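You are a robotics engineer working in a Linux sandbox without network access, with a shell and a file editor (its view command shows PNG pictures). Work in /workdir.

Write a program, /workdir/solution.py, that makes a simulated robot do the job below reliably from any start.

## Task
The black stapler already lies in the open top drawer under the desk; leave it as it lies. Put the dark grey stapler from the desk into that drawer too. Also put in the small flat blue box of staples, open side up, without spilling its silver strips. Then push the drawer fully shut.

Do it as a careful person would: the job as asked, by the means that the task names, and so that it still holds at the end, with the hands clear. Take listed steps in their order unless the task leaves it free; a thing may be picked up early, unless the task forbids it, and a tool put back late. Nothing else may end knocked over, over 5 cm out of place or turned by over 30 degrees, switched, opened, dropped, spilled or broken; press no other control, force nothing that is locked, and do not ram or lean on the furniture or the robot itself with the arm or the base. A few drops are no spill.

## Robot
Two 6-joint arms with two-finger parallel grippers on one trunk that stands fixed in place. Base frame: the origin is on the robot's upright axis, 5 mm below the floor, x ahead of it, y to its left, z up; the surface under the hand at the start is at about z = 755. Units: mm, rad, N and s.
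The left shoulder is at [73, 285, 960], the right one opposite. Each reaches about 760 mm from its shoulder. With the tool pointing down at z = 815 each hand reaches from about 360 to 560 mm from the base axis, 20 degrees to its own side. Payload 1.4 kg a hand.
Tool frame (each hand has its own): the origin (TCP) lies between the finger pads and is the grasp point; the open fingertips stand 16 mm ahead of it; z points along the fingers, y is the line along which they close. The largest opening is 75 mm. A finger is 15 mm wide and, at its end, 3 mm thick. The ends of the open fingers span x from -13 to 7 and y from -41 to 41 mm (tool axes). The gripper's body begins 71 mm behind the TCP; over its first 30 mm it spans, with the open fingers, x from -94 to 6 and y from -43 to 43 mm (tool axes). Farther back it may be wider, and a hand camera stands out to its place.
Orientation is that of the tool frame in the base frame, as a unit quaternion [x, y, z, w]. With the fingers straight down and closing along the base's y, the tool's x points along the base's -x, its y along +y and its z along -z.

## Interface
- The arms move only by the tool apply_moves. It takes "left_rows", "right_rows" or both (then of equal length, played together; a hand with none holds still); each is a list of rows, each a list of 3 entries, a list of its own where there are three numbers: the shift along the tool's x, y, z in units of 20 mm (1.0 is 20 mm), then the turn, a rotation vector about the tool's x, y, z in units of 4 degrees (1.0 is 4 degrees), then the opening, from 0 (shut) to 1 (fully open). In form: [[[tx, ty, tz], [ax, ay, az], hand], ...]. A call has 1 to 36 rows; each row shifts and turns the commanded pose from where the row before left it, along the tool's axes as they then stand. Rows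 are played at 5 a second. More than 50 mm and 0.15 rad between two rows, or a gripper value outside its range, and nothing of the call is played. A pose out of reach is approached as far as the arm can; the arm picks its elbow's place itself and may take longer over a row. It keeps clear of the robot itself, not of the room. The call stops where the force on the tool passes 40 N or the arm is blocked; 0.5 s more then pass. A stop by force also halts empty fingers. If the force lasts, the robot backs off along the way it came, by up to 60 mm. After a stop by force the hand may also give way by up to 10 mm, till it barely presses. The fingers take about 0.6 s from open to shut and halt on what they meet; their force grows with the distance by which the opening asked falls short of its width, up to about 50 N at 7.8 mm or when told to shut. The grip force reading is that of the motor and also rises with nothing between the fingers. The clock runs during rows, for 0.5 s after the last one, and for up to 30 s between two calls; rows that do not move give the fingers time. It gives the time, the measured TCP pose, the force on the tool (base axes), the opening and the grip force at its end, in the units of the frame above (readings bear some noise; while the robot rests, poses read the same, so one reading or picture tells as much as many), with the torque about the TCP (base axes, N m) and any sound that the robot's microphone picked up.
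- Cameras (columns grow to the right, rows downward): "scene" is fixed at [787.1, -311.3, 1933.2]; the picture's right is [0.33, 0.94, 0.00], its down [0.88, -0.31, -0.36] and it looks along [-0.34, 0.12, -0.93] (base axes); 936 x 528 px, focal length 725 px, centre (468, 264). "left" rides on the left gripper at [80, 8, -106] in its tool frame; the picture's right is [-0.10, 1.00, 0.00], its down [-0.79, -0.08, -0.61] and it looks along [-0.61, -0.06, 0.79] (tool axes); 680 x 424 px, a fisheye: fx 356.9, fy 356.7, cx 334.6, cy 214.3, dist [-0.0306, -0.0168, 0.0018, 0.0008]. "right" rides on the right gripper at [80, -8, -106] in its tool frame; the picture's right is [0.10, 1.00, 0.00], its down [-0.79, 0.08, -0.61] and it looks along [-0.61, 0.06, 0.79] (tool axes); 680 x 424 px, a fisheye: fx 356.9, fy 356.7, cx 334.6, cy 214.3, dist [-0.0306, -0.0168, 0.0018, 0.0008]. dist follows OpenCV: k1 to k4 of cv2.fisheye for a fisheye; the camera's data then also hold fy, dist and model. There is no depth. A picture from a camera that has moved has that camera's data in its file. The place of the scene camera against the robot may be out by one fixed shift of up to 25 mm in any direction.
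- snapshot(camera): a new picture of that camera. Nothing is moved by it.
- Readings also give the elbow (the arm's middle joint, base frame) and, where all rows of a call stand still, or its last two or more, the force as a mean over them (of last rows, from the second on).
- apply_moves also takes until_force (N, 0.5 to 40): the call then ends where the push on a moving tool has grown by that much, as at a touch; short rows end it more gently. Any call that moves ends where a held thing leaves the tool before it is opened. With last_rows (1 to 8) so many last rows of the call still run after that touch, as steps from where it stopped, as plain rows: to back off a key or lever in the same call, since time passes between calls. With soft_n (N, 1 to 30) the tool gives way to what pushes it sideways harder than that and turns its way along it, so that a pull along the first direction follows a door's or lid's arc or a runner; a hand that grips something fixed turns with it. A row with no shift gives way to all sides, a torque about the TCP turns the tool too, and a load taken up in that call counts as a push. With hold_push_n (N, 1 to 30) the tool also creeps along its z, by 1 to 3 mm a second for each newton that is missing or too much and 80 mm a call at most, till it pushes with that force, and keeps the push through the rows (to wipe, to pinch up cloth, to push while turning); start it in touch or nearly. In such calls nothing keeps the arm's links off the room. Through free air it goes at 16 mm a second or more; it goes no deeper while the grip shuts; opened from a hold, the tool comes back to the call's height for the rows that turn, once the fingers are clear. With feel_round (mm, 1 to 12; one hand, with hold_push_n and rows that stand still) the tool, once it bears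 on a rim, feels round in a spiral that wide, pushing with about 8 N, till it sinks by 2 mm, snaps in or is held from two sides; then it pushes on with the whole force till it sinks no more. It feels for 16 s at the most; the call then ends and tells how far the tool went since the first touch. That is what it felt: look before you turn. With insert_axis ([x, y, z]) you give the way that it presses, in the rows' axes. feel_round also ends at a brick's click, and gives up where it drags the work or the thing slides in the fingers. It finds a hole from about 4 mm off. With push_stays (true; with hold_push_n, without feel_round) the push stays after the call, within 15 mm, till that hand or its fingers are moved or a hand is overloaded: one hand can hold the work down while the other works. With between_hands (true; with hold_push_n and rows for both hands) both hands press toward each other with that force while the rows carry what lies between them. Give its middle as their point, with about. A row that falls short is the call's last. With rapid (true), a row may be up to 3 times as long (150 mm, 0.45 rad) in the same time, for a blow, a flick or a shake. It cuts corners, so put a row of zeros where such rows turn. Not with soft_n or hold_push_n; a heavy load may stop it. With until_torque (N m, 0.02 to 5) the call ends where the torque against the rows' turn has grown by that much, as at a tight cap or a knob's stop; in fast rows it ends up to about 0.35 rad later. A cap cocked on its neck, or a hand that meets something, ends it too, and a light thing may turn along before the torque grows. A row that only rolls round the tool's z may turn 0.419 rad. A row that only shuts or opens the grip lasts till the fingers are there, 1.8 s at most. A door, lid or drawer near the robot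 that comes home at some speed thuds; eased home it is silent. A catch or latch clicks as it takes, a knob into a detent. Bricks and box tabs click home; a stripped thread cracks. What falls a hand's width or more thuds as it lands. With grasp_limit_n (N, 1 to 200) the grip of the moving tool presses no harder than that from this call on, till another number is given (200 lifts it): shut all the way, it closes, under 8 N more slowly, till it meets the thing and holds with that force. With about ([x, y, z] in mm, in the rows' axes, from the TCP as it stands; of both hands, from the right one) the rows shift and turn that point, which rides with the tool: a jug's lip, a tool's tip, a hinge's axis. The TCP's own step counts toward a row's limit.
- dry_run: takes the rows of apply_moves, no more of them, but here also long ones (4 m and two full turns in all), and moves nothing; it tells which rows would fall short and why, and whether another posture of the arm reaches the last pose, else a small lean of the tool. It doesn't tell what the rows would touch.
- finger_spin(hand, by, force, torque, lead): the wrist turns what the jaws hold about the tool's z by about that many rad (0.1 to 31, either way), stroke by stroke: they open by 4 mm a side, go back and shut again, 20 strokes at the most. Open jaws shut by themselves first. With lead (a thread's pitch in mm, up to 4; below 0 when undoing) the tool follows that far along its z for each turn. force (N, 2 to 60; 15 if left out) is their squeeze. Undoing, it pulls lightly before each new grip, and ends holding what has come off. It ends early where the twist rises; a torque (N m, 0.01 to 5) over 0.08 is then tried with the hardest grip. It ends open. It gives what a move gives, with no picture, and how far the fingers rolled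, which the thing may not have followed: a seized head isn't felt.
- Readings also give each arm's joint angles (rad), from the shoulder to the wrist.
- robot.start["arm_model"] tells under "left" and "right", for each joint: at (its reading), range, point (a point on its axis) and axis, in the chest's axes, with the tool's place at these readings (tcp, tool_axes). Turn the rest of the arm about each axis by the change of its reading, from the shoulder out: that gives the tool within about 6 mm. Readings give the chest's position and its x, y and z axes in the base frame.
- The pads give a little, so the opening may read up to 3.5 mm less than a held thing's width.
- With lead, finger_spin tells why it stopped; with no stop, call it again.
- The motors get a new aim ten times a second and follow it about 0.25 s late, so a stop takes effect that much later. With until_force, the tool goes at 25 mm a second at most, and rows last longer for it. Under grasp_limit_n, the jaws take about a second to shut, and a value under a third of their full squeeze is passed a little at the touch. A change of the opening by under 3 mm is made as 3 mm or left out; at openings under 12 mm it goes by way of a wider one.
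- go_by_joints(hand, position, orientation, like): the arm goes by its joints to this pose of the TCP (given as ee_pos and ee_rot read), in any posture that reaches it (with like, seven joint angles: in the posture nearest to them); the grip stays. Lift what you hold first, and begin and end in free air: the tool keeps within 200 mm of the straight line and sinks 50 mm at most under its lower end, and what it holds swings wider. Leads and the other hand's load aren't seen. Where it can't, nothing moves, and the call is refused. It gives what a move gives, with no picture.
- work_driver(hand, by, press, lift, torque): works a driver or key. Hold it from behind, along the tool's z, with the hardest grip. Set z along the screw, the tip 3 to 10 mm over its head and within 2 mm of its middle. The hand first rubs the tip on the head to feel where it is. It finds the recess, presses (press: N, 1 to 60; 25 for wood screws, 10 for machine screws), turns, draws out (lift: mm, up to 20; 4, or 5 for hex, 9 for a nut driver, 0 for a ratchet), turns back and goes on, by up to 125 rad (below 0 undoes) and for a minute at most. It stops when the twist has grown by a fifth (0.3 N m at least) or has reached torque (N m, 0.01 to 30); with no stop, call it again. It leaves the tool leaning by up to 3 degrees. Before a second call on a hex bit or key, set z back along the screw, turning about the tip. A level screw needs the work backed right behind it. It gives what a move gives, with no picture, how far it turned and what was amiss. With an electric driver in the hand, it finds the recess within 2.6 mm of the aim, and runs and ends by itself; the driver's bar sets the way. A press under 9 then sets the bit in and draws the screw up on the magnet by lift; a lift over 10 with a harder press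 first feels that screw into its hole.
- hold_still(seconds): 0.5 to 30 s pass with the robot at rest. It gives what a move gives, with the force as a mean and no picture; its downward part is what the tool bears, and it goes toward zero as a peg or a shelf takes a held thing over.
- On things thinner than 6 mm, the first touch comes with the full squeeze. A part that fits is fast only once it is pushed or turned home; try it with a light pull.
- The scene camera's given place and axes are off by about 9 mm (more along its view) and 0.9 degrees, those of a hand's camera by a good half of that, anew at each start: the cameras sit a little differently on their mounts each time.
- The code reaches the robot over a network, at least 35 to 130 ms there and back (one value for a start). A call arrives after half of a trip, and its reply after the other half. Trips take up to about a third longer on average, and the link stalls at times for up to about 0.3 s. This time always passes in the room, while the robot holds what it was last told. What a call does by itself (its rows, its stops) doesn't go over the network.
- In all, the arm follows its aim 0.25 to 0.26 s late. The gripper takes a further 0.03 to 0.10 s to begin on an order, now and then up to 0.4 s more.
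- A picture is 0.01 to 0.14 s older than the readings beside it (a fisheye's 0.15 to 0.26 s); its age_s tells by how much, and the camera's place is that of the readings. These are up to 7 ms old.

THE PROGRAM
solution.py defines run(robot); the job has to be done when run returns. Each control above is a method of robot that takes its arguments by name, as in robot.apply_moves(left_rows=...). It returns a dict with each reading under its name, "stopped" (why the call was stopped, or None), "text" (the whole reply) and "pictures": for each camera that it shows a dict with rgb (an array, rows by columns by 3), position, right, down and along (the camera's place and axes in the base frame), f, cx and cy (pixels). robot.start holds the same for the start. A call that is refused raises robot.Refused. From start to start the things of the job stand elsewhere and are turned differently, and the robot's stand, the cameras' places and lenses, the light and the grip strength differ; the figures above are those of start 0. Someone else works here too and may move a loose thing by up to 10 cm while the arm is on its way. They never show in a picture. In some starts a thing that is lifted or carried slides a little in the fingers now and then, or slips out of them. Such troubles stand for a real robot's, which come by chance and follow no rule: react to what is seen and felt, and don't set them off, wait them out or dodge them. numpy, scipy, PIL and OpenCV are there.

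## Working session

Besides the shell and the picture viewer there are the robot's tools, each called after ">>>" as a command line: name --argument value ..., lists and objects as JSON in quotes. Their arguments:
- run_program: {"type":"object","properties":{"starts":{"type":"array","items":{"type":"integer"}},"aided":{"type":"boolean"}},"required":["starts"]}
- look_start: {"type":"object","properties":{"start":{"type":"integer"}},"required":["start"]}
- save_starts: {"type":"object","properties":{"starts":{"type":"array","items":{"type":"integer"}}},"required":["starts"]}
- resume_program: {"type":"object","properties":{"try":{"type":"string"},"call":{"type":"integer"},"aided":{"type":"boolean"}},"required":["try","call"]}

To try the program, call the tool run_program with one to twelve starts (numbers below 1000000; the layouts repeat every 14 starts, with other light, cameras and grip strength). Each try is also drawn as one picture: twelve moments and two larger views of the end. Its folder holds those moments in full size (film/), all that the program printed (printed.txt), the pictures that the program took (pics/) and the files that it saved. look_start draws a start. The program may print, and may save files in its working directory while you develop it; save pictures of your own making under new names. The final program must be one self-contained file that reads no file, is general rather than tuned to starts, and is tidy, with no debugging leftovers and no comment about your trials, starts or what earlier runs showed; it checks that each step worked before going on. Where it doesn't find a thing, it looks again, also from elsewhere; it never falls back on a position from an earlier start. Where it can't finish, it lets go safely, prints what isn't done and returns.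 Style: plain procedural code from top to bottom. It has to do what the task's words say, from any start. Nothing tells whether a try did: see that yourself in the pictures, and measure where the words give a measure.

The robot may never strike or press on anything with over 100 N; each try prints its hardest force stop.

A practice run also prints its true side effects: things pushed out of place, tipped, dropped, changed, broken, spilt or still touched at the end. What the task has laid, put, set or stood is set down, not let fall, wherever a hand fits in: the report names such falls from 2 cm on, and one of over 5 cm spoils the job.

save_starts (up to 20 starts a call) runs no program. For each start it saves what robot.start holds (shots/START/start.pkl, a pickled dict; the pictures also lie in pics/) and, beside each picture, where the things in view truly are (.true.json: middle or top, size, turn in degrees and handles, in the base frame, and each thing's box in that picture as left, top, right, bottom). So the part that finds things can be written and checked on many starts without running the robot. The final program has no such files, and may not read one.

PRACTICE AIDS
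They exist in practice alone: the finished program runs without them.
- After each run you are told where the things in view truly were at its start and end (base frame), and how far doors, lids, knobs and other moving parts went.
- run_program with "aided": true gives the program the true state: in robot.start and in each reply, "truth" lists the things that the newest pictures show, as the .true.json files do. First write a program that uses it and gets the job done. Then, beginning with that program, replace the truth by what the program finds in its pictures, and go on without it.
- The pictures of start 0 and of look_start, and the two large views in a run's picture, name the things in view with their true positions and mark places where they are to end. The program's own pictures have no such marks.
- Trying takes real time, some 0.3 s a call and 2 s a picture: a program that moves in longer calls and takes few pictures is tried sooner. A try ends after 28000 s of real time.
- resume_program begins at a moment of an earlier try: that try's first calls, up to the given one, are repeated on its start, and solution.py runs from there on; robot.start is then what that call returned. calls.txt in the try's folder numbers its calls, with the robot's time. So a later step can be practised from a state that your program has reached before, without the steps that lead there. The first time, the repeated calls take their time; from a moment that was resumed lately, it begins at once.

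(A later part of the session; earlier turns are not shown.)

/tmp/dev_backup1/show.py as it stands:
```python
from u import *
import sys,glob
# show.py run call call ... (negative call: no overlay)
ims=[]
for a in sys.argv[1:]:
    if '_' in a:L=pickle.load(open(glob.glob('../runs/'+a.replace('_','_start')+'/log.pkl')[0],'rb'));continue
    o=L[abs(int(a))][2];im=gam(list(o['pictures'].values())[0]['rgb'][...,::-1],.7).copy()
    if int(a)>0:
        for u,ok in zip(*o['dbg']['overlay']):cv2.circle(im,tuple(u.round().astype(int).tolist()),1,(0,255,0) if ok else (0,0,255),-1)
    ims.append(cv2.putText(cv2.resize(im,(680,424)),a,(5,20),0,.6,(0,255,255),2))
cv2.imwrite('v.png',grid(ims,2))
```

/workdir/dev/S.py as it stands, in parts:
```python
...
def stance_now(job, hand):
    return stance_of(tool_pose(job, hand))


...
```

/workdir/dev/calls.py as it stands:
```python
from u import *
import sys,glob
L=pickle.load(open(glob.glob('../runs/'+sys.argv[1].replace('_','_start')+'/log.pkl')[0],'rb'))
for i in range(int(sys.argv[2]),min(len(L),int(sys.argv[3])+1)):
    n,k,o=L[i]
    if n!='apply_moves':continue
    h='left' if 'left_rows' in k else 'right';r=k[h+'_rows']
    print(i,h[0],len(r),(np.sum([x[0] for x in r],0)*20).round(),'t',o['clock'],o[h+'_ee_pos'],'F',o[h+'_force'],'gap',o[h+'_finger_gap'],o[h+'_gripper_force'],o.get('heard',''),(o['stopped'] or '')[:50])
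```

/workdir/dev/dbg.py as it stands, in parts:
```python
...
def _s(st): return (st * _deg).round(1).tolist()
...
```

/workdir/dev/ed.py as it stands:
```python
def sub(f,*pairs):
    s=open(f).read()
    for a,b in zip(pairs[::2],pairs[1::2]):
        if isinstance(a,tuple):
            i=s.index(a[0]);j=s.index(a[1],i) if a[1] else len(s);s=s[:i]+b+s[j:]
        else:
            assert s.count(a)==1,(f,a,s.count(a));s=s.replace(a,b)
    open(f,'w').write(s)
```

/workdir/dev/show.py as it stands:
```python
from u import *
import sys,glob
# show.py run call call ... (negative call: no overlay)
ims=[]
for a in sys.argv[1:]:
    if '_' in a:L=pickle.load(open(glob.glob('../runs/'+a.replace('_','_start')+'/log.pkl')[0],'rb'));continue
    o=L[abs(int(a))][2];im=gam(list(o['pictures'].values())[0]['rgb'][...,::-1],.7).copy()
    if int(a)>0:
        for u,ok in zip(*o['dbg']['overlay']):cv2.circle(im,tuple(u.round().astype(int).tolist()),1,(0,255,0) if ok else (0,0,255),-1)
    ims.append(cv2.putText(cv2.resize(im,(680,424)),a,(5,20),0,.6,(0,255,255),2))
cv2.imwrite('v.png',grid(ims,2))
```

```bash
cd /workdir/dev && cat p7*.py; cat dbg.py; cat build.py
```

```text
# ---------------------------------------------------------------- taking and setting down

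GRIP_FORCE = {**dict.fromkeys(FORMS["stapler"], 40), "box": 9}


def is_between_fingers(job, hand, name):
    least = 35 if name in FORMS["stapler"] else SIZE[name][1] - 7
    return least < finger_gap(job, hand) < SIZE[name][1] + 4


def has_moved(pose, before):
    """Whether a thing, whose ends may have been taken for each other, lies elsewhere."""
    return length(pose[:2, 3] - before[:2, 3]) > 12 or abs(pose[:3, 0] @ before[:3, 1]) > 0.12


def see_close(job, hand, name):
    """Gives a picture of a thing under the hand, and its pose as measured from the tool or None."""
    expected = job["things"][name]
    shot, _ = look(job, hand, [lying_thing(name, expected)])
    pose = spot(job, shot, name, [area_of(expected)])
    if pose is None:
        note(job, name, None)
        return shot, None
    return shot, camera_pose(job, shot) @ shot["view"] @ pose


def approach(job, name, move):
    """Brings the open fingers close over a thing, looking at it on the way down. Gives the stance
    for the grip, or None if the things do not lie as they did when the move was planned."""
    hand, planned = move["hand"], dict(job["things"])
    grasp = move["lean"] @ move["grasp"]
    stance = stance_of(planned[name] @ grasp)
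    park(job, OTHER[hand])
    job["opening"][hand] = OPEN_GAP[name] / FULL_GAP
    if not travel(job, hand, above(stance, SIZE[name][2] + 55)):
        return None
    for height in (30, 12, 8):
        shot, pose = see_close(job, hand, name)
        if height == 30 and name != "box" and lies_on_desk(job, "box"):
            spot(job, shot, "box", [ON_DESK])
        if pose is None or any(has_moved(now, planned[other]) for other, now in job["things"].items()):
            steer(job, hand, above(stance, SIZE["stapler"][2] + 70))
            return None
        pose = max(both_ways(pose), key=lambda way: way[:3, 0] @ planned[name][:3, 0])
        stance = stance_of(pose @ grasp)
        settle(job, hand, above(stance, SIZE[name][2] + height), (OPEN_GAP[name] - SIZE[name][1]) / 6)
    return stance


def take(job, name, move):
    """Grips a thing with the fingertips down at the desk, and lifts it. False if it isn't held."""
    hand, stance = move["hand"], approach(job, name, move)
    if stance is None:
        return False
    if touch_down(job, hand, stance, 7) < 8:
        set_fingers(job, hand, 0, rows=3, grasp_limit_n=GRIP_FORCE[name])
        job["held"] = {"name": name, "hand": hand, "frame": "tool", "pose": invert(move["grasp"]),
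                       "doubt": HELD_DOUBT}
    DEBUG(locals())
    note(job, name, None)
    if not job["held"]:
        steer(job, hand, above(stance, SIZE["stapler"][2] + 70))
    elif still_held(job):
        from_chest = np.r_[invert(desk_pose(job["state"]))[:3, 0], 0, 0, 0]
        nudge(job, hand, above(stance, 35) - stance + 5 * from_chest + 12 * UP, step=8)
    return still_held(job)


def let_go(job):
    """Opens the fingers and draws the hand up and clear."""
    name, hand = job["held"]["name"], job["held"]["hand"]
    stance, job["held"] = stance_now(job, hand), None
    set_fingers(job, hand, OPEN_GAP[name], rows=2)
    steer(job, hand, above(stance, 20), step=6)
    steer(job, hand, above(stance, 95), step=15)


def still_held(job):
    """Whether the thing is between the fingers. If not, the hand draws back."""
    held = job["held"]
    if held and not is_between_fingers(job, held["hand"], held["name"]):
        print(f"The {held['name']} is not between the fingers; looking for it.")
        let_go(job)
    return job["held"] is not None


def see_hold(job, grasp):
    """Looks how the held thing sits in the fingers. Gives how much lower it hangs than it was
    gripped, or None if the picture does not tell."""
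    held = job["held"]
    name, shot = held["name"], take_shot(job, held["hand"])
    fit = match(job, shot, [held])[1][0]
    if fit["found"] < 0.75:
        slides = np.arange(0, SIZE[name][2] - 5, SIZE[name][2] / 3)
        fit = best_fit(job, shot, [{**held, "pose": invert(grasp) @ shift(z=-slide)} for slide in slides])
    DEBUG(locals())
    if fit is None:
        return None
    held["pose"] = fit["pose"]
    return max(0.0, -apply(grasp @ fit["pose"], CORNERS[name])[:, 2].min())


def bring_down(job, goal, grasp):
    """Carries the held thing to a pose and lowers it. True if it rests there, still held."""
    name, hand = job["held"]["name"], job["held"]["hand"]
    stance, tallest = stance_of(goal @ grasp), SIZE["stapler"][2]
    heights = (WALL_TOP + 40, tallest + 12) if area_of(goal) is IN_DRAWER else (45,)
    sag = max(0.0, -apply(grasp @ job["held"]["pose"], CORNERS[name])[:, 2].min())
    arrived = travel(job, hand, stance + (heights[0] + sag) * UP)
    for height in heights:
        if arrived:
            settle(job, hand, stance + (height + (sag or 0)) * UP, 8)
        if not still_held(job) or not arrived:
            return False
        sag = see_hold(job, grasp)
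    sure = sag is not None and not job["missing"]
    height = touch_down(job, hand, stance + (sag or 0) * UP, 9 if sure else tallest)
    if not still_held(job):
        return False
    if height > 15 + (SIZE[name][2] if sag is None else (see_hold(job, grasp) or sag) - sag):
        x, y, _ = SIZE[name] / 2
        job["felt"].append(obstacle((-x, x), (-y, y), (0, height), goal))
        steer(job, hand, stance + (heights[0] + height) * UP)
        return False
    return True


def move_thing(job, name, move):
    """Makes a planned move. A thing that slides as it is lifted, or can't be set down at the
    goal, goes back to where it lay."""
    origin = job["things"][name]
    if not take(job, name, move):
        return
    firm = (see_hold(job, move["grasp"]) or 0) < 0.45 * SIZE[name][2]
    for goal in (move["goal"] if firm else origin, origin, origin):
        if still_held(job) and bring_down(job, goal, move["grasp"]):
            let_go(job)
            note(job, name, goal)
            see_close(job, move["hand"], name)
    if still_held(job):
        touch_down(job, move["hand"], stance_now(job, move["hand"]) - 300 * UP, 300)
        let_go(job)


def stow(job, thing):
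    """Brings a thing into the drawer. True once it has been seen lying there."""
    for _ in range(12):
        if job["things"].keys().isdisjoint(FORMS[thing]) and not locate(job, FORMS[thing], [ON_DESK, IN_DRAWER]):
            job["missing"] = True
            return False
        name, = job["things"].keys() & FORMS[thing]
        if not lies_on_desk(job, name):
            return True
        move = plan_move(job, name)
        if move is None:
            return False
        move_thing(job, name, move)
    return False


# ---------------------------------------------------------------- shutting the drawer

PUSH_HEIGHT = HANDLE_BOTTOM - 18
PUSH_START = HANDLE_FRONT + 10
INWARD = np.array([0, -1.0, 0, 0, 0, 0])


def plan_push(job):
    """The hand, its stance at the open drawer's handle, and how far it can push the drawer in."""
    x, yaw, tilt = grid(np.arange(-55, 50, 20), np.radians(np.arange(-150, -25, 10)), np.radians(np.arange(20, 56, 5)))
    stances = np.c_[x, 0 * x + PUSH_START, 0 * x + PUSH_HEIGHT, yaw, tilt, 0 * x]
    costs = abs(x) / 30 + 4 * (yaw + np.pi / 2)**2 + 30 * (tilt - 0.7)**2
    now, choices = job["state"][SLID], []
    for hand in HANDS:
        worst = np.zeros(len(x))
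        for slid in np.r_[np.arange(now - 40, DRAWER_TRAVEL - 50, 20), DRAWER_TRAVEL]:
            boxes = fixed_obstacles(job) + drawer_obstacles(max(slid, now))
            worst = np.maximum(worst, stance_risks(job, hand, stances + slid * INWARD, 0, boxes))
            if slid == DRAWER_TRAVEL:
                worst += risk(reach(job, hand, stances + (slid + 50) * INWARD)[1] + 10)
            if worst.min() < 25 and (slid > now + 30 or slid == DRAWER_TRAVEL):
                choices.append((-slid, (worst + costs).min(), hand, (worst + costs).argmin()))
    if not choices:
        return None
    slid, _, hand, best = min(choices)
    DEBUG(locals())
    return hand, stances[best], -slid


def expect_slid(job, slid, doubt):
    job["state"][SLID] = slid
    job["doubt"][SLID] = job["doubt"][:, SLID] = 0
    job["doubt"][SLID, SLID] = doubt**2


def push_force(job, hand):
    return desk_pose(job["state"])[:3, 1] @ job["reading"][hand + "_force"]


def press_home(job, hand):
    """Presses on till the catch clicks or the drawer stands a firm push."""
    for _ in range(20):
        DEBUG(locals())
        if "click" in str(job["reading"].get("heard")) or push_force(job, hand) > 32:
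            return
        if not nudge(job, hand, 7 * INWARD, step=4):
            return


def push_drawer(job, hand, stance, goal):
    """Pushes the drawer in at its handle with the shut fingers, backs off and looks how far it went."""
    start = job["state"][SLID]
    park(job, OTHER[hand])
    job["opening"][hand] = 0.0
    if not travel(job, hand, stance + (start - 45) * INWARD):
        return
    look(job, hand)
    for slid in np.r_[np.arange(start - 15, goal - 30, 60), goal - 20]:
        if not steer(job, hand, stance + slid * INWARD, step=12) or push_force(job, hand) > 32:
            break
        DEBUG(locals())
    else:
        steer(job, hand, stance + goal * INWARD, step=4)
        if goal == DRAWER_TRAVEL:
            press_home(job, hand)
    reached = stance[1] - stance_now(job, hand)[1]
    back = pose_to_read(job, hand, stance_pose(stance + (reached - 50) * INWARD))
    play(job, hand, between(job["aim"][hand], back, 12, 0.06))
    expect_slid(job, np.clip(reached, start, DRAWER_TRAVEL), 8)
    look(job, hand)
    look(job, "scene")


def shut_drawer(job):
    """Pushes the drawer in, if need be with one hand after the other. True once it is seen shut."""
    job["things"], job["felt"] = {}, []
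    for _ in range(4):
        push = plan_push(job)
        if push is None:
            return False
        push_drawer(job, *push)
        if job["state"][SLID] > DRAWER_TRAVEL - 6:
            return True
    return False


# ---------------------------------------------------------------- the job

def find_furniture(job):
    """Finds the desk in the scene camera's picture, if need be with the hands moved out of the way."""
    shot = make_shot("scene", job["reading"]["pictures"]["scene"], job["reading"])
    for _ in range(2):
        if find_desk(job, shot):
            return True
        for hand in HANDS:
            aside = shift(0, 80 * SIDE[hand], 30) @ job["aim"][hand]
            play(job, hand, between(job["aim"][hand], aside, 20, 0.1))
        shot = take_shot(job, "scene")
    return find_desk(job, shot)


def do_job(job):
    """Gives a list of what is not done."""
    if not find_furniture(job):
        return ["the desk with its open drawer was not found, so nothing is put away"]
    for hand in HANDS:
        look(job, hand)
    for name, area in (("box", ON_DESK), ("black stapler", IN_DRAWER)):
        if not locate(job, [name], [area]):
            job["missing"] = True
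    locate(job, ["stapler"], [ON_DESK])
    undone = []
    if not stow(job, "stapler"):
        undone.append("the grey stapler was not seen in the drawer")
    if not stow(job, "box"):
        undone.append("the box of staples was not seen in the drawer")
    elif job["silver"] < 0.28:
        undone.append("not all strips of staples show in the box")
    if any(lies_on_desk(job, name) for name in job["things"]):
        undone.append("the drawer is left open")
    elif not shut_drawer(job):
        undone.append("the drawer is not fully shut")
    return undone


def run(robot):
    start = robot.start
    job = {"robot": robot, "reading": start,
           "state": np.zeros(STATE_SIZE), "doubt": np.diag(FIRST_DOUBT**2),
           "first joints": {hand: read_joints(start, hand) for hand in HANDS},
           "aim": {hand: read_pose(start, hand) for hand in HANDS},
           "trail": dict.fromkeys(HANDS, 0.0), "opening": dict.fromkeys(HANDS, 1.0),
           "things": {}, "held": None, "felt": [], "missing": False, "silver": 0.0}
    undone = do_job(job)
    if job["state"].any():
        for hand in HANDS:
            park(job, hand)
    print(f"Not done: {'; '.join(undone)}." if undone else "Done: both things are in the drawer and it is shut.")


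import sys as _sys
_deg = np.array([1, 1, 1, 57.3, 57.3, 57.3])
def _p(pose): return None if pose is None else (to_vector(pose) * _deg).round(1).tolist()
def _s(st): return (st * _deg).round(1).tolist()
def DEBUG(L):
    f = _sys._getframe(1).f_code.co_name; job = L.get("job"); n = len(_R.log) - 1
    if f == "look": print(n, "look", L["camera"], "q %.2f slid %.1f" % (L["shot"]["quality"], job["state"][SLID]), [(t["name"], _p(invert(o["pose"]) @ t["pose"]), "%.2f %.2f" % (t["found"], t["in view"])) for t, o in zip(L["fitted"], L["things"])])
    if f == "best_fit" and L["fits"]: print(n, " search", L["fits"][0]["name"], L["shot"]["camera"], [(t["pose"][:3, 3].round().tolist(), "%.2f %.2f" % (t["found"], t["in view"])) for t in sorted(L["fits"], key=lambda t: -t["found"])[:2]])
    if f == "spot": print(n, " spot", L["name"], _p(L["pose"]), "silver %.2f" % job["silver"] if L["name"] == "box" else "")
    if f == "see_hold":
        print(n, "HOLD", L["name"], L["fit"] and (_p(L["grasp"] @ L["fit"]["pose"]), "%.2f" % L["fit"]["found"]))
        L = {"things": [dict(L["held"])], "fitted": [L["fit"]] if L["fit"] else []}
    if f == "plan_way" and L["lack"][L["order"][0]].max() > 4: print(n, " way lacks %.0f" % L["lack"][L["order"][0]].max(), "min free %.0f" % L["free"][L["order"][0]].min(), np.unravel_index((L["wanted"] - L["free"])[L["order"][0]].argmax(), L["free"].shape[1:]))
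    if f == "plan_move":
        b = L["best"]; print(n, "PLAN", L["name"], L["relay"], b and (b["hand"], round(b["risk"]), _s(stance_of(b["lean"] @ b["grasp"])), _s(stance_of(b["goal"] @ b["grasp"]))))
    if f in ("travel", "settle", "touch_down", "take"): print(n, f, L["hand"], _s(L["stance"]), "err", _s(error_to(job, L["hand"], L["stance"])), "gap", finger_gap(job, L["hand"]), "F", job["reading"][L["hand"] + "_force"])
    if f == "steer": print(n, "  steer", _s(error_to(job, L["hand"], L["stance"])), "was", _s(to_vector(invert(L["poses"][1]) @ L["poses"][2]))[:3])
    if f == "plan_push": print(n, "PUSH", L["hand"], _s(L["stances"][L["best"]]), -L["slid"], "risk %.0f" % L["_"])
    if f in ("push_drawer", "press_home"): print(n, " push", _s(L["stance"] - stance_now(job, L["hand"])), "F %.1f" % push_force(job, L["hand"]))
    if f == "match": _M[0] = (L["edges"]["pixel"], L["on_edge"], L["prior"][:STATE_SIZE], L["doubt"][:STATE_SIZE, :STATE_SIZE])
    if f in ("look", "see_hold"):
        _R.log[-1][2]["dbg"] = {"overlay": _M[0][:2], "state": _M[0][2], "doubt": _M[0][3], "things": L["things"], "fitted": L["fitted"], "known": dict(job["things"])}
        _truth(job)
_M = [None]; _seen = {}
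def _truth(job):
    T = _R.log[-1][2].get("truth") or []
    if isinstance(T, dict): T = T.get("things", [])
    for t in T:
        if t["name"] in ("grey stapler", "staple box", "black stapler"):
            v = np.r_[apply(invert(desk_pose(job["state"])), np.array([t["centre"]]))[0], np.degrees(wrap(np.radians(t["yaw"] + (0 if "box" in t["name"] else 90)) - job["state"][3])), t["tilt"]]
            if abs(v - _seen.get(t["name"], 1e9)).max() > 6: _seen[t["name"]] = v; print("     TRUE", t["name"], v.round().tolist())
import json,glob,sys,textwrap,re
def fmt(name,pts):
    items=['(%s)'%', '.join('%g'%round(v,1) for v in p) for p in pts];ind=' '*(len(name)+3);lines=['']
    for it in items:
        if len(ind)+len(lines[-1])+len(it)>100:lines.append('')
        lines[-1]+=it+', '
    return '['+('\n'+ind).join(l.rstrip() for l in lines)[:-1]+']'
def source(debug=True):
    s=''.join(open(f).read() for f in sorted(glob.glob('/workdir/dev/p[0-9]_*.py')))
    for k,v in json.load(open('/workdir/dev/shapes.json')).items():s=s.replace('= '+k,'= '+fmt(k,v))
    if not debug: s=''.join(l for l in s.splitlines(True) if 'DEBUG' not in l)
    return s
if __name__=='__main__':
    open('/workdir/dev/S.py','w').write(source()+'\nLAST={}\ndef DEBUG(d): LAST.clear(); LAST.update(d)\n')
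    if 'dev' in sys.argv: open('/workdir/solution.py','w').write(source()+open('/workdir/dev/dbg.py').read()+open('/workdir/dev/logger.py').read())
    if 'final' in sys.argv: open('/workdir/solution.py','w').write(source(False))
```

```bash
cd /workdir/dev && python3 build.py dev && cat logger.py sm.sh tr.sh && ls ../runs | tail -5
```

```text
# ---- development logger
import pickle as _pk, time as _tm, traceback as _tb, io as _io, contextlib as _cl
_run = run
class _Log:
    def __init__(s, r): s._r = r; s.log = [("start", {}, r.start)]; s.start = r.start; s.Refused = r.Refused
    def __getattr__(s, n):
        f = getattr(s._r, n)
        def g(*a, **k):
            try: out = f(*a, **k)
            except s.Refused as e:
                s.log.append((n, k, {"refused": str(e)})); print("  [refused]", e); raise
            s.log.append((n, k, out))
            if out.get("stopped"): print("  [call %d stopped]" % (len(s.log) - 1), out["stopped"])
            for key in out:
                if "sound" in key or "hear" in key or "micro" in key: print("  [call %d]" % (len(s.log) - 1), key, out[key])
            return out
        return g
def run(robot):
    global _R
    _R = r = _Log(robot); buf = _io.StringIO()
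    np.set_printoptions(precision=1, suppress=True, linewidth=200)
    with _cl.redirect_stdout(buf):
        try: _run(r)
        except Exception: _tb.print_exc(file=buf)
    open("out.txt", "w").write(buf.getvalue())
    _pk.dump(r.log, open("log.pkl", "wb"))
    print(buf.getvalue().strip().split("\n")[-1][:200], "| cpu %.0f s" % _tm.process_time())
#!/bin/bash
# short view of runs
for d in /workdir/runs/$1_start*; do echo "== $(basename $d)"; grep -E "${2:-PLAN|PUSH|stopped|heard|slipped|lacks|settle|Not done|Error|refused|take}" $d/out.txt | cut -c1-${3:-150}; done
#!/bin/bash
./sm.sh $1 "TRUE (grey|staple)|stopped|slipped|lacks|settle|refused|thud|Not done" 110 | awk '/TRUE/{gsub(/\.0|,/,"");sub(/ *TRUE (grey |staple )/,"");sub(/stapler /,"S");sub(/box /,"B");printf "%s ",$0;next}{print "\n"$0}' | grep -v '^$'
011_start107
011_start108
011_start109
011_start110
011_start111
```

>>> run_program --starts '[102,106,5]' --aided true

```text
start 102: the program ran to its end; ended at 230 s after 105 calls; force stops 0; side effects: top drawer is still touched; grey stapler was dropped, not set down; picture: runs/012_start102/film.png
truly, at the start (base frame, mm): grey stapler middle [297.0, -256.0, 762.0], turned -8.0 degrees; top desk drawer top [502.0, 41.0, 466.0], turned -176.0 degrees; staple box middle [431.0, -230.0, 753.0], turned -176.0 degrees; top drawer middle [503.0, 55.0, 493.0], slid to 341.0 (shut 0.0, open 350.0); grey stapler lever middle [298.0, -248.0, 790.0], turned to -0.0 degrees (shut 0.0, open 10.0); grey stapler tray middle [299.0, -244.0, 773.0], slid to 0.2 (shut 0.0, open 82.0); staple strip middle [405.0, -233.0, 753.0], turned -173.0 degrees; staple strip middle [431.0, -231.0, 753.0], turned -176.0 degrees; staple strip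 middle [457.0, -228.0, 753.0], turned -179.0 degrees; drawer key middle [339.0, 214.0, 575.0], turned to 0.0 degrees (shut 0.0, open 90.0)
truly, at the end (base frame, mm): top drawer middle [524.0, -285.0, 493.0], slid to -0.0 (shut 0.0, open 350.0); drawer key middle [359.0, -126.0, 575.0], turned to 0.0 degrees (shut 0.0, open 90.0); middle drawer middle [524.0, -285.0, 343.0], slid to 0.0 (shut 0.0, open 350.0); desk lamp middle [155.0, -773.0, 974.0], turned -86.0 degrees; wall adapter middle [761.0, 227.0, 379.0], turned -86.0 degrees; desk lamp switch middle [229.0, -815.0, 768.0], slid to -0.0 (shut 0.0, open 2.0); white box lid middle [584.0, -761.0, 930.0], turned -176.0 degrees; desk lamp plug middle [361.0, -875.0, 916.0], turned -176.0 degrees; desk lamp cord middle [355.0, -839.0, 790.0]
truly, parts that move: top drawer slides from 0 (shut) to 350 (open) mm: 341 at the start, -0 to 341 on the way, -0 at the end; grey stapler lever turns from 0 (shut) to 10 (open) degrees: -0 at the start, -0 to -0 on the way, -0 at the end; grey stapler tray slides from 0 (shut) to 82 (open) mm: 0.2 at the start, 0 to 0.2 on the way, 0 at the end; drawer key turns from 0 (shut) to 90 (open) degrees: 0 at the start, 0 to 0 on the way, 0 at the end; grey stapler release button slides from 0 (shut) to 3 (open) mm: -0 at the start, -0 to -0 on the way, -0 at the end; black stapler lever turns from 0 (shut) to 12 (open) degrees: -0 at the start, -0 to -0 on the way, -0 at the end; black stapler tray slides from 0 (shut) to 82 (open) mm: 0.2 at the start, 0.2 to 0.2 on the way, 0.2 at the end; grey stapler magazine turns from 0 (shut) to 6 (open) degrees: 0 at the start, 0 to 0 on the way, 0 at the end
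KeyError: 'stance' | cpu 86 s

start 106: the program ran to its end; ended at 165 s after 92 calls; force stops 0; side effects: top drawer is still touched; picture: runs/012_start106/film.png
truly, at the start (base frame, mm): grey stapler middle [286.0, -449.0, 765.0], turned 47.0 degrees; top desk drawer top [520.0, -52.0, 469.0], turned -179.0 degrees; staple box middle [434.0, -319.0, 756.0], turned -179.0 degrees; top drawer middle [521.0, -38.0, 496.0], slid to 341.0 (shut 0.0, open 350.0); staple strip middle [408.0, -321.0, 756.0], turned -176.0 degrees; staple strip middle [434.0, -320.0, 756.0], turned -179.0 degrees; staple strip middle [460.0, -318.0, 756.0], turned 178.0 degrees; grey stapler lever middle [280.0, -444.0, 793.0], turned to -0.0 degrees (shut 0.0, open 10.0); grey stapler magazine middle [288.0, -451.0, 781.0], turned to 0.0 degrees (shut 0.0, open 6.0); grey stapler tray middle [277.0, -441.0, 776.0], slid to 0.2 (shut 0.0, open 82.0); drawer key middle [365.0, 129.0, 578.0], turned to 0.0 degrees (shut 0.0, open 90.0)
truly, at the end (base frame, mm): top drawer middle [524.0, -379.0, 496.0], slid to -0.0 (shut 0.0, open 350.0); drawer key middle [368.0, -212.0, 578.0], turned to 0.0 degrees (shut 0.0, open 90.0); middle drawer middle [524.0, -379.0, 346.0], slid to 0.0 (shut 0.0, open 350.0)
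truly, parts that move: top drawer slides from 0 (shut) to 350 (open) mm: 341 at the start, -0 to 341 on the way, -0 at the end; grey stapler lever turns from 0 (shut) to 10 (open) degrees: -0 at the start, -0 to -0 on the way, -0 at the end; grey stapler magazine turns from 0 (shut) to 6 (open) degrees: 0 at the start, 0 to 0 on the way, 0 at the end; grey stapler tray slides from 0 (shut) to 82 (open) mm: 0.2 at the start, 0 to 0.2 on the way, 0 at the end; drawer key turns from 0 (shut) to 90 (open) degrees: 0 at the start, 0 to 0 on the way, 0 at the end; black stapler lever turns from 0 (shut) to 12 (open) degrees: -0 at the start, -0 to -0 on the way, -0 at the end; middle drawer slides from 0 (shut) to 350 (open) mm: 0 at the start, 0 to 0 on the way, 0 at the end; lock bar slides from 0 (shut) to 6 (open) mm: -0 at the start, -0 to -0 on the way, -0 at the end
KeyError: 'stance' | cpu 32 s

start 5: the program ran to its end; ended at 152 s after 89 calls; force stops 0; side effects: top drawer is still touched; picture: runs/012_start5/film.png
truly, at the start (base frame, mm): grey stapler middle [219.0, -373.0, 774.0], turned 172.0 degrees; top desk drawer top [463.0, 4.0, 478.0], turned -179.0 degrees; staple box middle [379.0, -263.0, 765.0], turned -179.0 degrees; top drawer middle [464.0, 18.0, 505.0], slid to 341.0 (shut 0.0, open 350.0); staple strip middle [353.0, -265.0, 765.0], turned -176.0 degrees; staple strip middle [379.0, -264.0, 765.0], turned -179.0 degrees; staple strip middle [405.0, -263.0, 765.0], turned 178.0 degrees; grey stapler release button middle [229.0, -304.0, 773.0], slid to -0.0 (shut 0.0, open 3.0); grey stapler lever middle [218.0, -380.0, 802.0], turned to -0.0 degrees (shut 0.0, open 10.0); drawer key middle [307.0, 184.0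, 587.0], turned to 0.0 degrees (shut 0.0, open 90.0)
truly, at the end (base frame, mm): top drawer middle [469.0, -323.0, 505.0], slid to -0.0 (shut 0.0, open 350.0); drawer key middle [312.0, -157.0, 587.0], turned to 0.0 degrees (shut 0.0, open 90.0); middle drawer middle [469.0, -323.0, 355.0], slid to 0.0 (shut 0.0, open 350.0); desk lamp middle [78.0, -793.0, 986.0], turned -89.0 degrees; wall adapter middle [730.0, 178.0, 391.0], turned -89.0 degrees; white box lid middle [508.0, -801.0, 942.0], turned -179.0 degrees; white storage box middle [508.0, -801.0, 858.0], turned -179.0 degrees
truly, parts that move: top drawer slides from 0 (shut) to 350 (open) mm: 341 at the start, -0 to 341 on the way, -0 at the end; grey stapler release button slides from 0 (shut) to 3 (open) mm: -0 at the start, -0 to -0 on the way, -0 at the end; grey stapler lever turns from 0 (shut) to 10 (open) degrees: -0 at the start, -0 to -0 on the way, -0 at the end; drawer key turns from 0 (shut) to 90 (open) degrees: 0 at the start, 0 to 0 on the way, 0 at the end; grey stapler tray slides from 0 (shut) to 82 (open) mm: 0.2 at the start, 0 to 0.2 on the way, 0 at the end; black stapler lever turns from 0 (shut) to 12 (open) degrees: -0 at the start, -0 to -0 on the way, -0 at the end; middle drawer slides from 0 (shut) to 350 (open) mm: 0 at the start, 0 to 0 on the way, 0 at the end; lock bar slides from 0 (shut) to 6 (open) mm: -0 at the start, -0 to -0 on the way, -0 at the end
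KeyError: 'stance' | cpu 36 s
```

```bash
cd /workdir/dev && python3 - <<'E'
from ed import sub
sub('dbg.py','_s(L["stance"] - stance_now(job, L["hand"])), "F %.1f"','_s(stance_now(job, L["hand"])), "F %.1f"')
E
grep -v "steer" ../runs/012_start102/out.txt | cut -c1-190 | head -90; cat ../runs/012_start102/printed.txt | head -20 | cut -c1-300
```

```text
1 look right q 0.93 slid -0.4 []
     TRUE grey stapler [-217.0, -286.0, 294.0, 79.0, 0.0]
     TRUE staple box [-82.0, -267.0, 285.0, -179.0, 0.0]
2 look left q 0.90 slid -0.2 []
3 look scene q 0.89 slid -0.3 []
3  search box scene [([-87.0, -267.0, 280.0], '1.00 0.87'), ([-87.0, -267.0, 280.0], '1.00 0.84')]
3  spot box [-87.1, -266.8, 280.0, -0.0, -0.0, 0.2] silver 0.47
4 look scene q 0.89 slid -0.3 []
4  search black stapler scene [([75.0, -14.0, -0.0], '0.62 1.94'), ([75.0, -16.0, -0.0], '0.59 1.95')]
4  spot black stapler [74.9, -14.0, -0.0, -0.0, 0.0, 89.7] 
5 look scene q 0.89 slid -0.3 []
5  search stapler scene [([-222.0, -285.0, 280.0], '0.77 1.28'), ([-104.0, -302.0, 280.0], '0.64 0.79')]
5  spot stapler [-222.1, -284.8, 280.0, -0.0, -0.0, 79.1] 
5 PLAN stapler False ('left', 63, [24.0, -1.3, 20.0, 180.0, 30.0, 8.0], [-8.6, 68.1, 16.0, 45.0, 30.0, 0.0])
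5 PLAN stapler True ('right', 49, [0.0, 0.0, 16.0, -0.0, 0.0, 0.0], [-204.0, -198.0, 296.0, -0.0, 0.0, 0.0])
6 travel left [-191.0, 409.0, 492.5, 25.9, 5.7, 0.0] err [2.8, 0.8, -0.1, -0.1, -0.2, -0.2] gap 75.0 F [-3.6, -2.6, -1.5]
7 travel right [-222.1, -284.8, 409.0, 79.1, 0.0, 0.0] err [-0.5, 0.1, 0.3, 0.5, -0.0, -0.5] gap 65.9 F [2.5, 1.0, 1.4]
8 look right q 0.93 slid -0.4 [('stapler', [-0.7, 1.1, 0.0, 0.0, -0.0, -0.3], '1.00 1.34')]
8  search stapler right [([-223.0, -285.0, 280.0], '1.00 1.34')]
8  spot stapler [-223.3, -285.2, 280.0, 0.0, 0.0, 78.8] 
8  search box right [([-87.0, -266.0, 280.0], '1.00 1.00')]
8  spot box [-87.2, -266.2, 280.0, 0.0, -0.0, 0.2] silver 0.44
10 look right q 0.96 slid -0.7 [('stapler', [1.1, -0.2, 0.0, -0.0, -0.0, -0.2], '0.97 1.37')]
10  search stapler right [([-223.0, -284.0, 280.0], '0.96 1.38')]
10  spot stapler [-222.7, -284.1, 280.0, -0.0, -0.0, 78.6] 
12 look right q 0.97 slid -0.3 [('stapler', [1.0, -0.1, -0.0, -0.0, -0.0, 0.0], '0.95 1.39')]
12  search stapler right [([-222.0, -283.0, 280.0], '0.95 1.39')]
12  spot stapler [-222.4, -283.3, 280.0, -0.0, -0.0, 78.6] 
17 touch_down right [-224.3, -284.2, 295.3, 78.6, -0.2, 0.2] err [0.3, 0.1, -1.1, 0.4, -0.0, -0.1] gap 65.9 F [0.4, 0.2, -2.8]
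18 take right [-224.3, -284.2, 295.3, 78.6, -0.2, 0.2] err [0.6, -1.5, -1.0, 0.2, 0.1, -0.4] gap 40.2 F [-0.4, -0.6, 0.8]
20 HOLD stapler ([-0.3, -0.0, 1.2, -0.4, -1.7, -0.1], '0.91')
     TRUE grey stapler [-220.0, -285.0, 337.0, 79.0, 1.0]
21 travel right [-204.0, -198.0, 341.0, 0.0, 0.0, 0.0] err [1.8, 1.0, 1.2, -0.5, 0.1, -0.2] gap 40.2 F [-3.3, -1.9, -1.2]
22 HOLD stapler ([-0.1, 0.2, 1.5, 0.0, -2.2, -0.0], '0.97')
     TRUE grey stapler [-199.0, -202.0, 340.0, 1.0, 1.0]
28 touch_down right [-204.0, -198.0, 296.1, 0.0, 0.0, 0.0] err [1.0, 0.7, 0.9, 0.2, -0.1, 0.2] gap 40.2 F [-1.6, -0.5, -1.0]
29  search stapler right [([-0.0, 0.0, 16.0], '0.79 0.89'), ([-0.0, -0.0, 20.0], '0.44 0.94')]
29 HOLD stapler ([0.3, 0.2, 0.5, -0.1, -1.9, -0.5], '0.79')
     TRUE grey stapler [-198.0, -200.0, 295.0, 1.0, 0.0]
     TRUE black stapler [75.0, -17.0, 15.0, -90.0, 0.0]
33 look right q 0.86 slid 0.3 [('stapler', [0.6, -0.6, 0.1, -0.0, -0.0, -0.3], '0.95 1.39')]
33  search stapler right [([-203.0, -199.0, 280.0], '0.96 1.39')]
33  spot stapler [-203.3, -198.6, 280.1, -0.0, -0.0, -0.3] 
33 PLAN stapler False ('left', 21, [0.0, 0.0, 16.0, 180.0, -12.0, 0.0], [-13.6, 74.1, 16.0, -135.0, -12.0, 0.0])
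34 travel right [-236.1, -469.7, 492.3, -31.8, 5.7, 0.0] err [2.0, -0.8, -0.1, 0.0, -0.4, 0.2] gap 66.1 F [-1.5, 1.5, -2.2]
36 travel left [-203.3, -198.6, 409.0, 179.7, -12.0, 0.0] err [2.1, -0.1, -3.9, -0.5, -0.0, -0.8] gap 65.9 F [0.6, -1.5, 1.3]
37 look left q 0.86 slid 0.3 [('stapler', [1.2, -0.4, 0.0, 0.0, -0.0, -0.1], '0.99 1.76')]
37  search stapler left [([-202.0, -199.0, 280.0], '0.99 1.76')]
37  spot stapler [-202.1, -199.0, 280.0, 0.0, -0.0, -0.4] 
37  search box left [([-88.0, -266.0, 280.0], '1.00 0.33')]
37  search box left [([-396.0, -368.0, 280.0], '0.33 0.00'), ([-240.0, -186.0, 280.0], '0.28 1.00')]
37  spot box None silver 0.44
39 look left q 0.88 slid 0.2 [('stapler', [-0.3, 0.0, -0.0, 0.0, -0.0, 0.1], '1.00 1.65')]
39  search stapler left [([-202.0, -199.0, 280.0], '1.00 1.65')]
39  spot stapler [-202.4, -199.0, 280.0, 0.0, -0.0, -0.3] 
41 look left q 0.88 slid 0.3 [('stapler', [0.3, -0.0, -0.0, 0.0, -0.0, 0.1], '1.00 1.62')]
41  search stapler left [([-202.0, -199.0, 280.0], '0.99 1.62')]
41  spot stapler [-202.1, -199.0, 280.0, 0.0, -0.0, -0.2] 
47 touch_down left [-202.5, -198.6, 295.0, 179.8, -11.9, -0.1] err [1.7, 0.5, -0.5, -0.3, 0.2, -0.4] gap 65.9 F [-1.8, 6.5, 2.3]
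48 take left [-202.5, -198.6, 295.0, 179.8, -11.9, -0.1] err [0.8, 0.9, -0.5, -0.1, 0.3, -0.1] gap 39.8 F [0.0, -2.6, 0.8]
50 HOLD stapler ([0.2, -1.0, 1.0, -0.5, 0.2, 0.2], '0.97')
     TRUE grey stapler [-201.0, -192.0, 315.0, -0.0, 3.0]
  [call 51 stopped] stopped in row 9 (left hand): the held thing left the tool; the commanded pose is now the measured one
  [call 51] heard thud, click
51 travel left [-13.6, 74.1, 148.8, -135.0, -12.0, 0.0] err [-208.5, -91.1, -183.7, 36.3, -1.1, 2.7] gap 0.0 F [-0.2, 0.0, -0.2]
The stapler is not between the fingers; looking for it.
55 look scene q 0.90 slid -0.1 []
     TRUE grey stapler [35.0, -162.0, 18.0, -150.0, 91.0]
55  search stapler scene [([16.0, -148.0, 0.0], '0.59 1.20'), ([62.0, -150.0, 0.0], '0.58 1.16')]
55  spot stapler None 
55  search stapler on its left side scene [([-78.0, -227.0, 280.0], '0.64 0.64'), ([-93.0, -223.0, 280.0], '0.62 0.61')]
55  spot stapler on its left side None 
55  search stapler on its right side scene [([-75.0, -227.0, 280.0], '0.60 0.76'), ([-89.0, -223.0, 280.0], '0.55 0.51')]
55  spot stapler on its right side None 
56 look right q 0.83 slid -0.2 []
56  search stapler right [([-158.0, -274.0, 280.0], '0.34 0.92'), ([146.0, -134.0, 0.0], '0.33 0.00')]
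56  spot stapler None 
56  search stapler on its left side right [([-78.0, -280.0, 280.0], '0.37 1.17'), ([-132.0, -270.0, 280.0], '0.34 1.13')]
56  spot stapler on its left side None 
56  search stapler on its right side right [([-78.0, -271.0, 280.0], '0.34 1.17'), ([74.0, -130.0, 0.0], '0.33 0.00')]
56  spot stapler on its right side None 
57 look left q 0.96 slid 1.0 []
57  search stapler left [([-62.0, -157.0, -0.0], '0.46 0.72'), ([-360.0, -200.0, 280.0], '0.33 0.00')]
57  spot stapler None 
57  search stapler on its left side left [([-57.0, -261.0, 280.0], '0.38 1.10'), ([-360.0, -200.0, 280.0], '0.33 0.00')]
57  spot stapler on its left side None 
57  search stapler on its right side left [([-356.0, -196.0, 280.0], '0.33 0.00'), ([-348.0, -196.0, 280.0], '0.33 0.00')]
57  spot stapler on its right side None 
59 travel left [-187.8, 409.3, 492.1, 25.5, 5.7, 0.0] err [0.6, 1.5, 0.3, 0.5, 0.1, -0.1] gap 65.9 F [-0.9, -1.5, 0.2]
60 look scene q 0.90 slid 0.1 []
KeyError: 'stance' | cpu 86 s
```

```bash
cd /workdir/dev && grep -v "steer" ../runs/012_start102/out.txt | grep -v "None $" | cut -c1-190 | sed -n '82,150p'; python3 calls.py 012_102 48 55
```

```text
60  search stapler scene [([17.0, -150.0, 0.0], '0.59 1.17'), ([62.0, -151.0, 0.0], '0.57 1.16')]
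60  search stapler on its left side scene [([-59.0, -261.0, 280.0], '0.52 1.40'), ([9.0, -131.0, 280.0], '0.37 1.45')]
60  search stapler on its right side scene [([-111.0, -260.0, 280.0], '0.45 1.38'), ([10.0, -131.0, 280.0], '0.37 1.48')]
61 travel right [-201.0, -300.0, 453.0, -0.0, 0.0, 0.0] err [4.3, -2.0, 1.8, -0.1, -0.0, 0.2] gap 75.0 F [-4.8, -0.7, -0.1]
62 look right q 0.93 slid 0.5 []
62  search stapler right [([44.0, -43.0, 0.0], '0.58 0.57'), ([38.0, 9.0, -0.0], '0.49 0.83')]
62  search stapler on its left side right [([-59.0, 135.0, -0.0], '0.37 0.79'), ([96.0, -424.0, 280.0], '0.33 0.00')]
62  search stapler on its right side right [([-99.0, -233.0, 280.0], '0.49 0.75'), ([-61.0, 122.0, -0.0], '0.37 0.80')]
63 travel right [-72.5, -30.3, 165.0, 30.0, 10.0, 0.0] err [-2.9, 1.9, -3.0, 0.5, -0.6, 0.4] gap 75.0 F [-6.5, -5.6, 3.5]
64 look right q 0.71 slid 1.6 []
64  search stapler right [([29.0, -150.0, 0.0], '0.62 0.96'), ([42.0, -23.0, 0.0], '0.39 1.11')]
64  spot stapler [28.7, -150.1, 0.0, 0.0, -0.0, -1.6] 
64 PLAN box False ('right', 6, [0.0, 0.0, 16.0, -0.0, 12.0, 0.0], [-79.6, -46.9, 16.0, -0.0, 12.0, 0.0])
65 travel right [-87.2, -266.2, 365.0, 0.2, 12.0, 0.0] err [-1.0, -2.7, 4.2, 0.1, -0.1, 0.7] gap 75.0 F [5.9, 2.1, -0.5]
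66 look right q 0.86 slid 0.6 [('box', [-0.9, 0.1, 0.2, 0.0, 0.0, -0.2], '1.00 0.99')]
66  search box right [([-88.0, -266.0, 280.0], '1.00 0.99')]
66  spot box [-88.1, -265.9, 280.1, 0.0, 0.0, 0.0] silver 0.43
68 look right q 0.86 slid -0.0 [('box', [0.0, 0.1, 0.1, 0.0, 0.0, 0.0], '1.00 0.99')]
68  search box right [([-88.0, -266.0, 280.0], '1.00 0.99')]
68  spot box [-88.3, -265.7, 280.1, 0.0, 0.0, 0.0] silver 0.43
70 look right q 0.86 slid 0.2 [('box', [-0.2, 0.1, 0.1, 0.0, 0.0, -0.0], '1.00 0.99')]
70  search box right [([-89.0, -266.0, 280.0], '1.00 0.99')]
70  spot box [-88.6, -265.5, 280.1, 0.0, 0.0, -0.0] silver 0.41
75 touch_down right [-88.8, -266.2, 296.4, -0.1, 11.9, -0.1] err [0.8, -1.0, 0.6, 0.1, 0.1, -0.2] gap 75.0 F [1.4, 0.4, 1.4]
76 take right [-88.8, -266.2, 296.4, -0.1, 11.9, -0.1] err [1.2, -0.1, 0.6, 0.1, 0.2, -0.2] gap 64.6 F [2.8, -0.1, 1.2]
78 HOLD box ([1.2, 0.1, -0.2, -0.7, -1.0, -0.5], '1.00')
     TRUE staple box [-87.0, -268.0, 324.0, 180.0, 1.0]
79 travel right [-79.6, -46.9, 150.1, 0.0, 12.0, 0.0] err [0.2, 0.1, -2.8, 0.2, 0.1, 0.3] gap 64.6 F [-1.5, -2.6, 1.1]
80  search box right [([3.0, 1.0, 20.0], '0.74 0.98'), ([3.0, 1.0, 20.0], '0.71 0.98')]
80 HOLD box ([1.6, 1.0, -3.8, -0.6, -2.7, -0.3], '0.74')
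     TRUE staple box [-74.0, -48.0, 139.0, 180.0, 2.0]
82 HOLD box ([12.0, 1.2, -6.9, -0.6, 3.5, 1.1], '0.81')
     TRUE staple box [-75.0, -48.0, 74.0, 180.0, 3.0]
89 touch_down right [-79.6, -46.9, 25.8, 0.0, 12.0, 0.0] err [-1.3, 0.8, 4.0, 0.1, -0.3, -0.1] gap 64.6 F [7.2, 5.5, -6.9]
90  search box right [([3.0, -0.0, 16.0], '0.33 0.00'), ([4.0, -0.0, 20.0], '0.33 0.00')]
90 HOLD box None
     TRUE staple box [-75.0, -47.0, 5.0, 180.0, 0.0]
94 look right q 0.56 slid 0.3 [('box', [0.2, -3.0, 0.1, 0.0, 0.0, 1.8], '0.93 0.69')]
     TRUE staple box [-75.0, -50.0, 5.0, -178.0, 0.0]
94  search box right [([-80.0, -50.0, 0.0], '0.94 0.69')]
94  spot box [-80.1, -50.1, 0.1, 0.0, -0.0, 1.6] silver 0.42
94 PUSH left [-35.0, 238.0, 64.0, -70.0, 50.0, 0.0] 341.0 risk 3
95 travel right [-236.2, -468.1, 491.7, -32.1, 5.7, 0.0] err [2.7, -1.6, -0.5, -0.1, -0.5, 0.8] gap 74.6 F [-5.1, 3.1, -2.8]
96 travel left [-35.0, 282.7, 64.0, -70.0, 50.0, 0.0] err [1.4, -6.2, -3.4, -0.1, 0.3, -0.8] gap 0.0 F [-2.7, 0.0, 3.4]
97 look left q 0.94 slid 0.4 []
98  push [4.5, -14.2, 0.7, -0.1, -0.1, 0.7] F 0.9
99  push [2.7, 39.7, 2.0, -0.9, 0.8, 0.6] F 3.7
100  push [2.2, 104.7, 1.2, -0.1, 0.3, 0.5] F 3.9
101  push [3.0, 163.5, 0.9, 0.1, 0.3, -0.1] F 4.8
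102  push [4.8, 227.0, 2.5, 0.5, -0.2, 0.7] F 4.6
103  push [5.1, 282.8, 2.5, 0.4, 0.8, 1.0] F 5.2
104  push [5.0, 319.5, 2.7, 0.1, 0.6, 0.6] F 7.7
  [call 105] heard click
Traceback (most recent call last):
  File "solution.py", line 1540, in run
    try: _run(r)
         ~~~~^^^
  File "solution.py", line 1478, in run
    undone = do_job(job)
  File "solution.py", line 1465, in do_job
    elif not shut_drawer(job):
             ~~~~~~~~~~~^^^^^
  File "solution.py", line 1425, in shut_drawer
    push_drawer(job, *push)
    ~~~~~~~~~~~^^^^^^^^^^^^
  File "solution.py", line 1409, in push_drawer
    press_home(job, hand)
    ~~~~~~~~~~^^^^^^^^^^^
  File "solution.py", line 1387, in press_home
48 l 3 [0. 0. 0.] t 80.8 [315.8, -168.8, 766.8] F [0.0, -2.6, 0.8] gap 39.8 36.7  
49 l 6 [ 14.  -0. -45.] t 82.5 [314.0, -159.7, 789.1] F [-2.2, 3.5, -3.6] gap 39.8 36.6  
51 l 28 [ 220. -196.  242.] t 86.8 [416.3, -103.1, 804.1] F [-0.2, 0.0, -0.2] gap 0.0 30.8 thud, click stopped in row 9 (left hand): the held thing left 
52 l 2 [0. 0. 0.] t 88.2 [416.1, -103.0, 804.2] F [-0.9, 3.7, 0.0] gap 65.9 0.0  
53 l 5 [  5.   1. -27.] t 89.7 [417.1, -103.6, 823.9] F [-1.6, 1.9, -1.5] gap 65.9 0.0  
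54 l 5 [  7.  -7. -64.] t 91.3 [412.3, -99.4, 888.7] F [0.9, 1.5, -2.0] gap 65.9 0.0  
```

View /workdir/runs/012_start102/film.png

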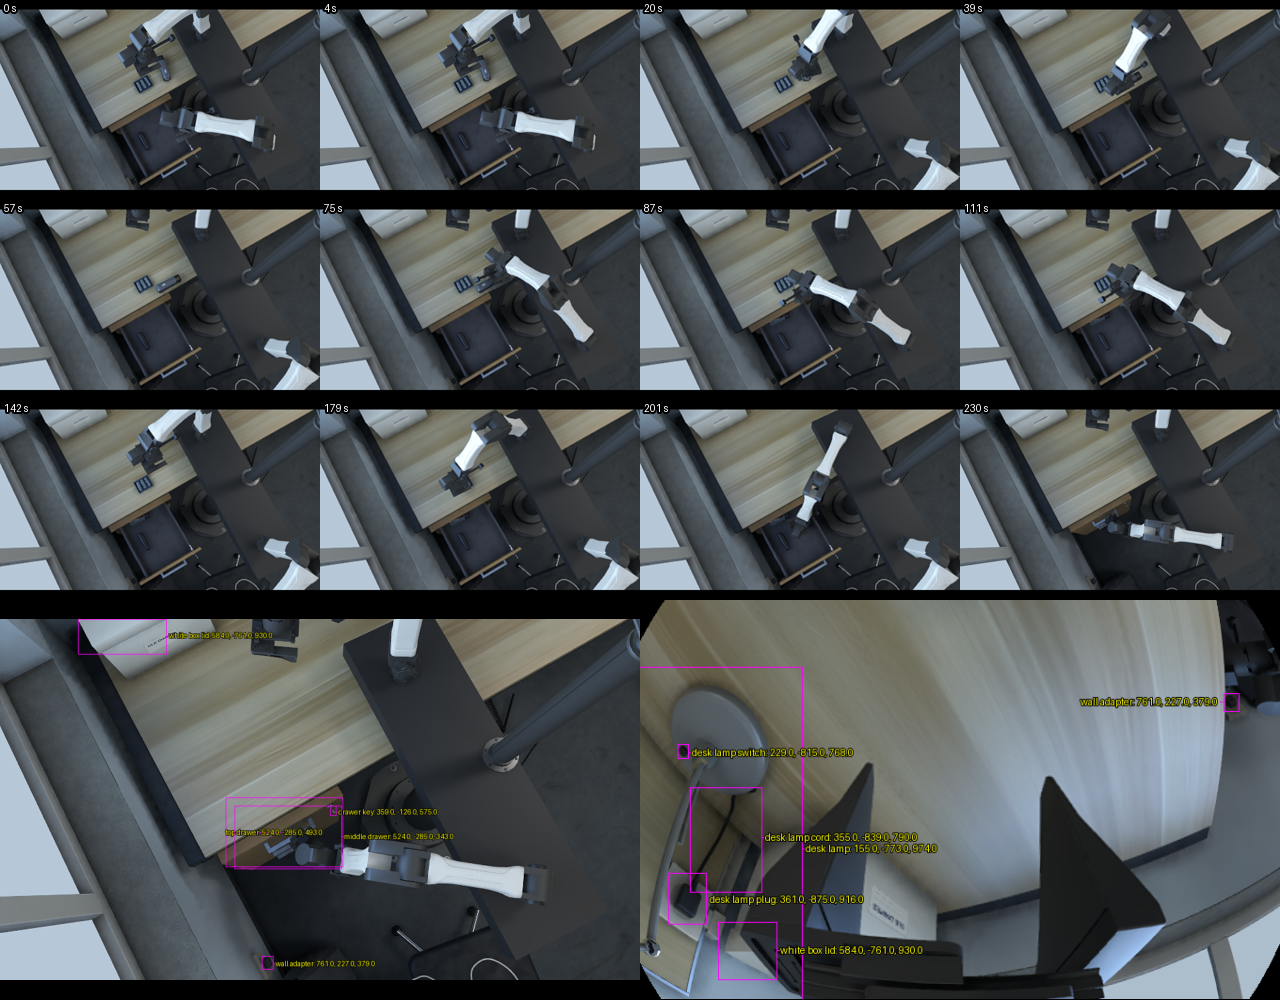

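```bash
cd /workdir/dev && ./sm.sh 012 "HOLD|stopped|heard|not between|lacks|settle|spot black|silver" 120 | sed -n '/start106/,$p'; python3 show.py 012_102 60 64 57 94
```

```text
== 012_start106
3  spot box [-87.3, -266.8, 280.0, 0.0, -0.0, 0.4] silver 0.47
4  spot black stapler [73.2, -15.6, -0.0, -0.0, 0.0, -90.7] 
12  spot box [-90.5, -265.6, 280.0, -0.0, -0.0, -0.2] silver 0.46
26 HOLD stapler ([1.2, -0.2, 1.4, 0.0, 0.2, 0.2], '0.92')
28 HOLD stapler ([1.6, -0.2, 1.5, 0.3, 0.1, 0.4], '0.93')
30 HOLD stapler ([0.6, -0.5, 1.4, 0.4, -0.3, 0.4], '0.96')
38 HOLD stapler ([-0.3, 1.0, 1.8, 0.6, 0.0, 0.2], '0.90')
44  spot box [-90.0, -265.6, 280.1, 0.0, 0.0, -0.1] silver 0.44
46  spot box [-90.5, -265.5, 280.1, 0.0, 0.0, -0.1] silver 0.43
48  spot box [-90.7, -265.3, 280.0, -0.0, -0.0, -0.1] silver 0.43
56 HOLD box ([-2.4, 0.2, -1.1, -0.1, -0.2, -0.4], '1.00')
58 HOLD box ([-1.5, -0.3, -3.6, -0.3, -4.1, -0.4], '1.00')
60 HOLD box ([-0.8, 0.1, -5.2, -0.1, -6.9, -0.2], '1.00')
69 HOLD box ([-2.9, 0.3, -5.1, -0.2, -0.7, -0.6], '0.92')
73  spot box [-64.8, 37.7, 0.0, 0.0, 0.0, 88.4] silver 0.40
  [call 92] heard click
== 012_start5
3  spot box [-86.9, -266.5, 280.0, -0.0, 0.0, 0.3] silver 0.44
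4  spot black stapler [71.2, -16.1, -0.0, 0.0, -0.0, -93.1] 
12  spot box [-87.1, -265.4, 280.0, -0.0, 0.0, 0.2] silver 0.34
29 HOLD stapler ([-1.0, 0.3, -1.9, 3.2, 0.1, -0.0], '0.95')
33 HOLD stapler ([-0.5, 1.7, -2.2, 3.8, -0.4, 0.2], '0.91')
35 HOLD stapler ([-0.8, 0.7, -1.8, 3.9, -0.5, 0.2], '0.91')
42 HOLD stapler ([-1.7, 1.5, -2.4, 4.2, -0.3, 0.4], '0.75')
48  spot box [-88.5, -266.1, 280.1, 0.0, 0.0, 0.0] silver 0.41
51  spot box [-89.0, -265.8, 280.0, 0.0, 0.0, -0.1] silver 0.43
53  spot box [-89.2, -265.6, 280.0, 0.0, 0.0, -0.1] silver 0.42
62 HOLD box ([2.4, -0.1, -0.5, -0.3, -0.9, -0.4], '1.00')
65 HOLD box ([2.9, 0.4, 0.3, 0.0, -1.0, -0.2], '1.00')
67 HOLD box ([4.0, 0.7, 0.8, -0.2, -1.4, -0.1], '1.00')
74 HOLD box None
78  spot box [-61.0, 19.6, 0.1, 0.0, 0.0, 89.0] silver 0.42
  [call 89] heard click
```

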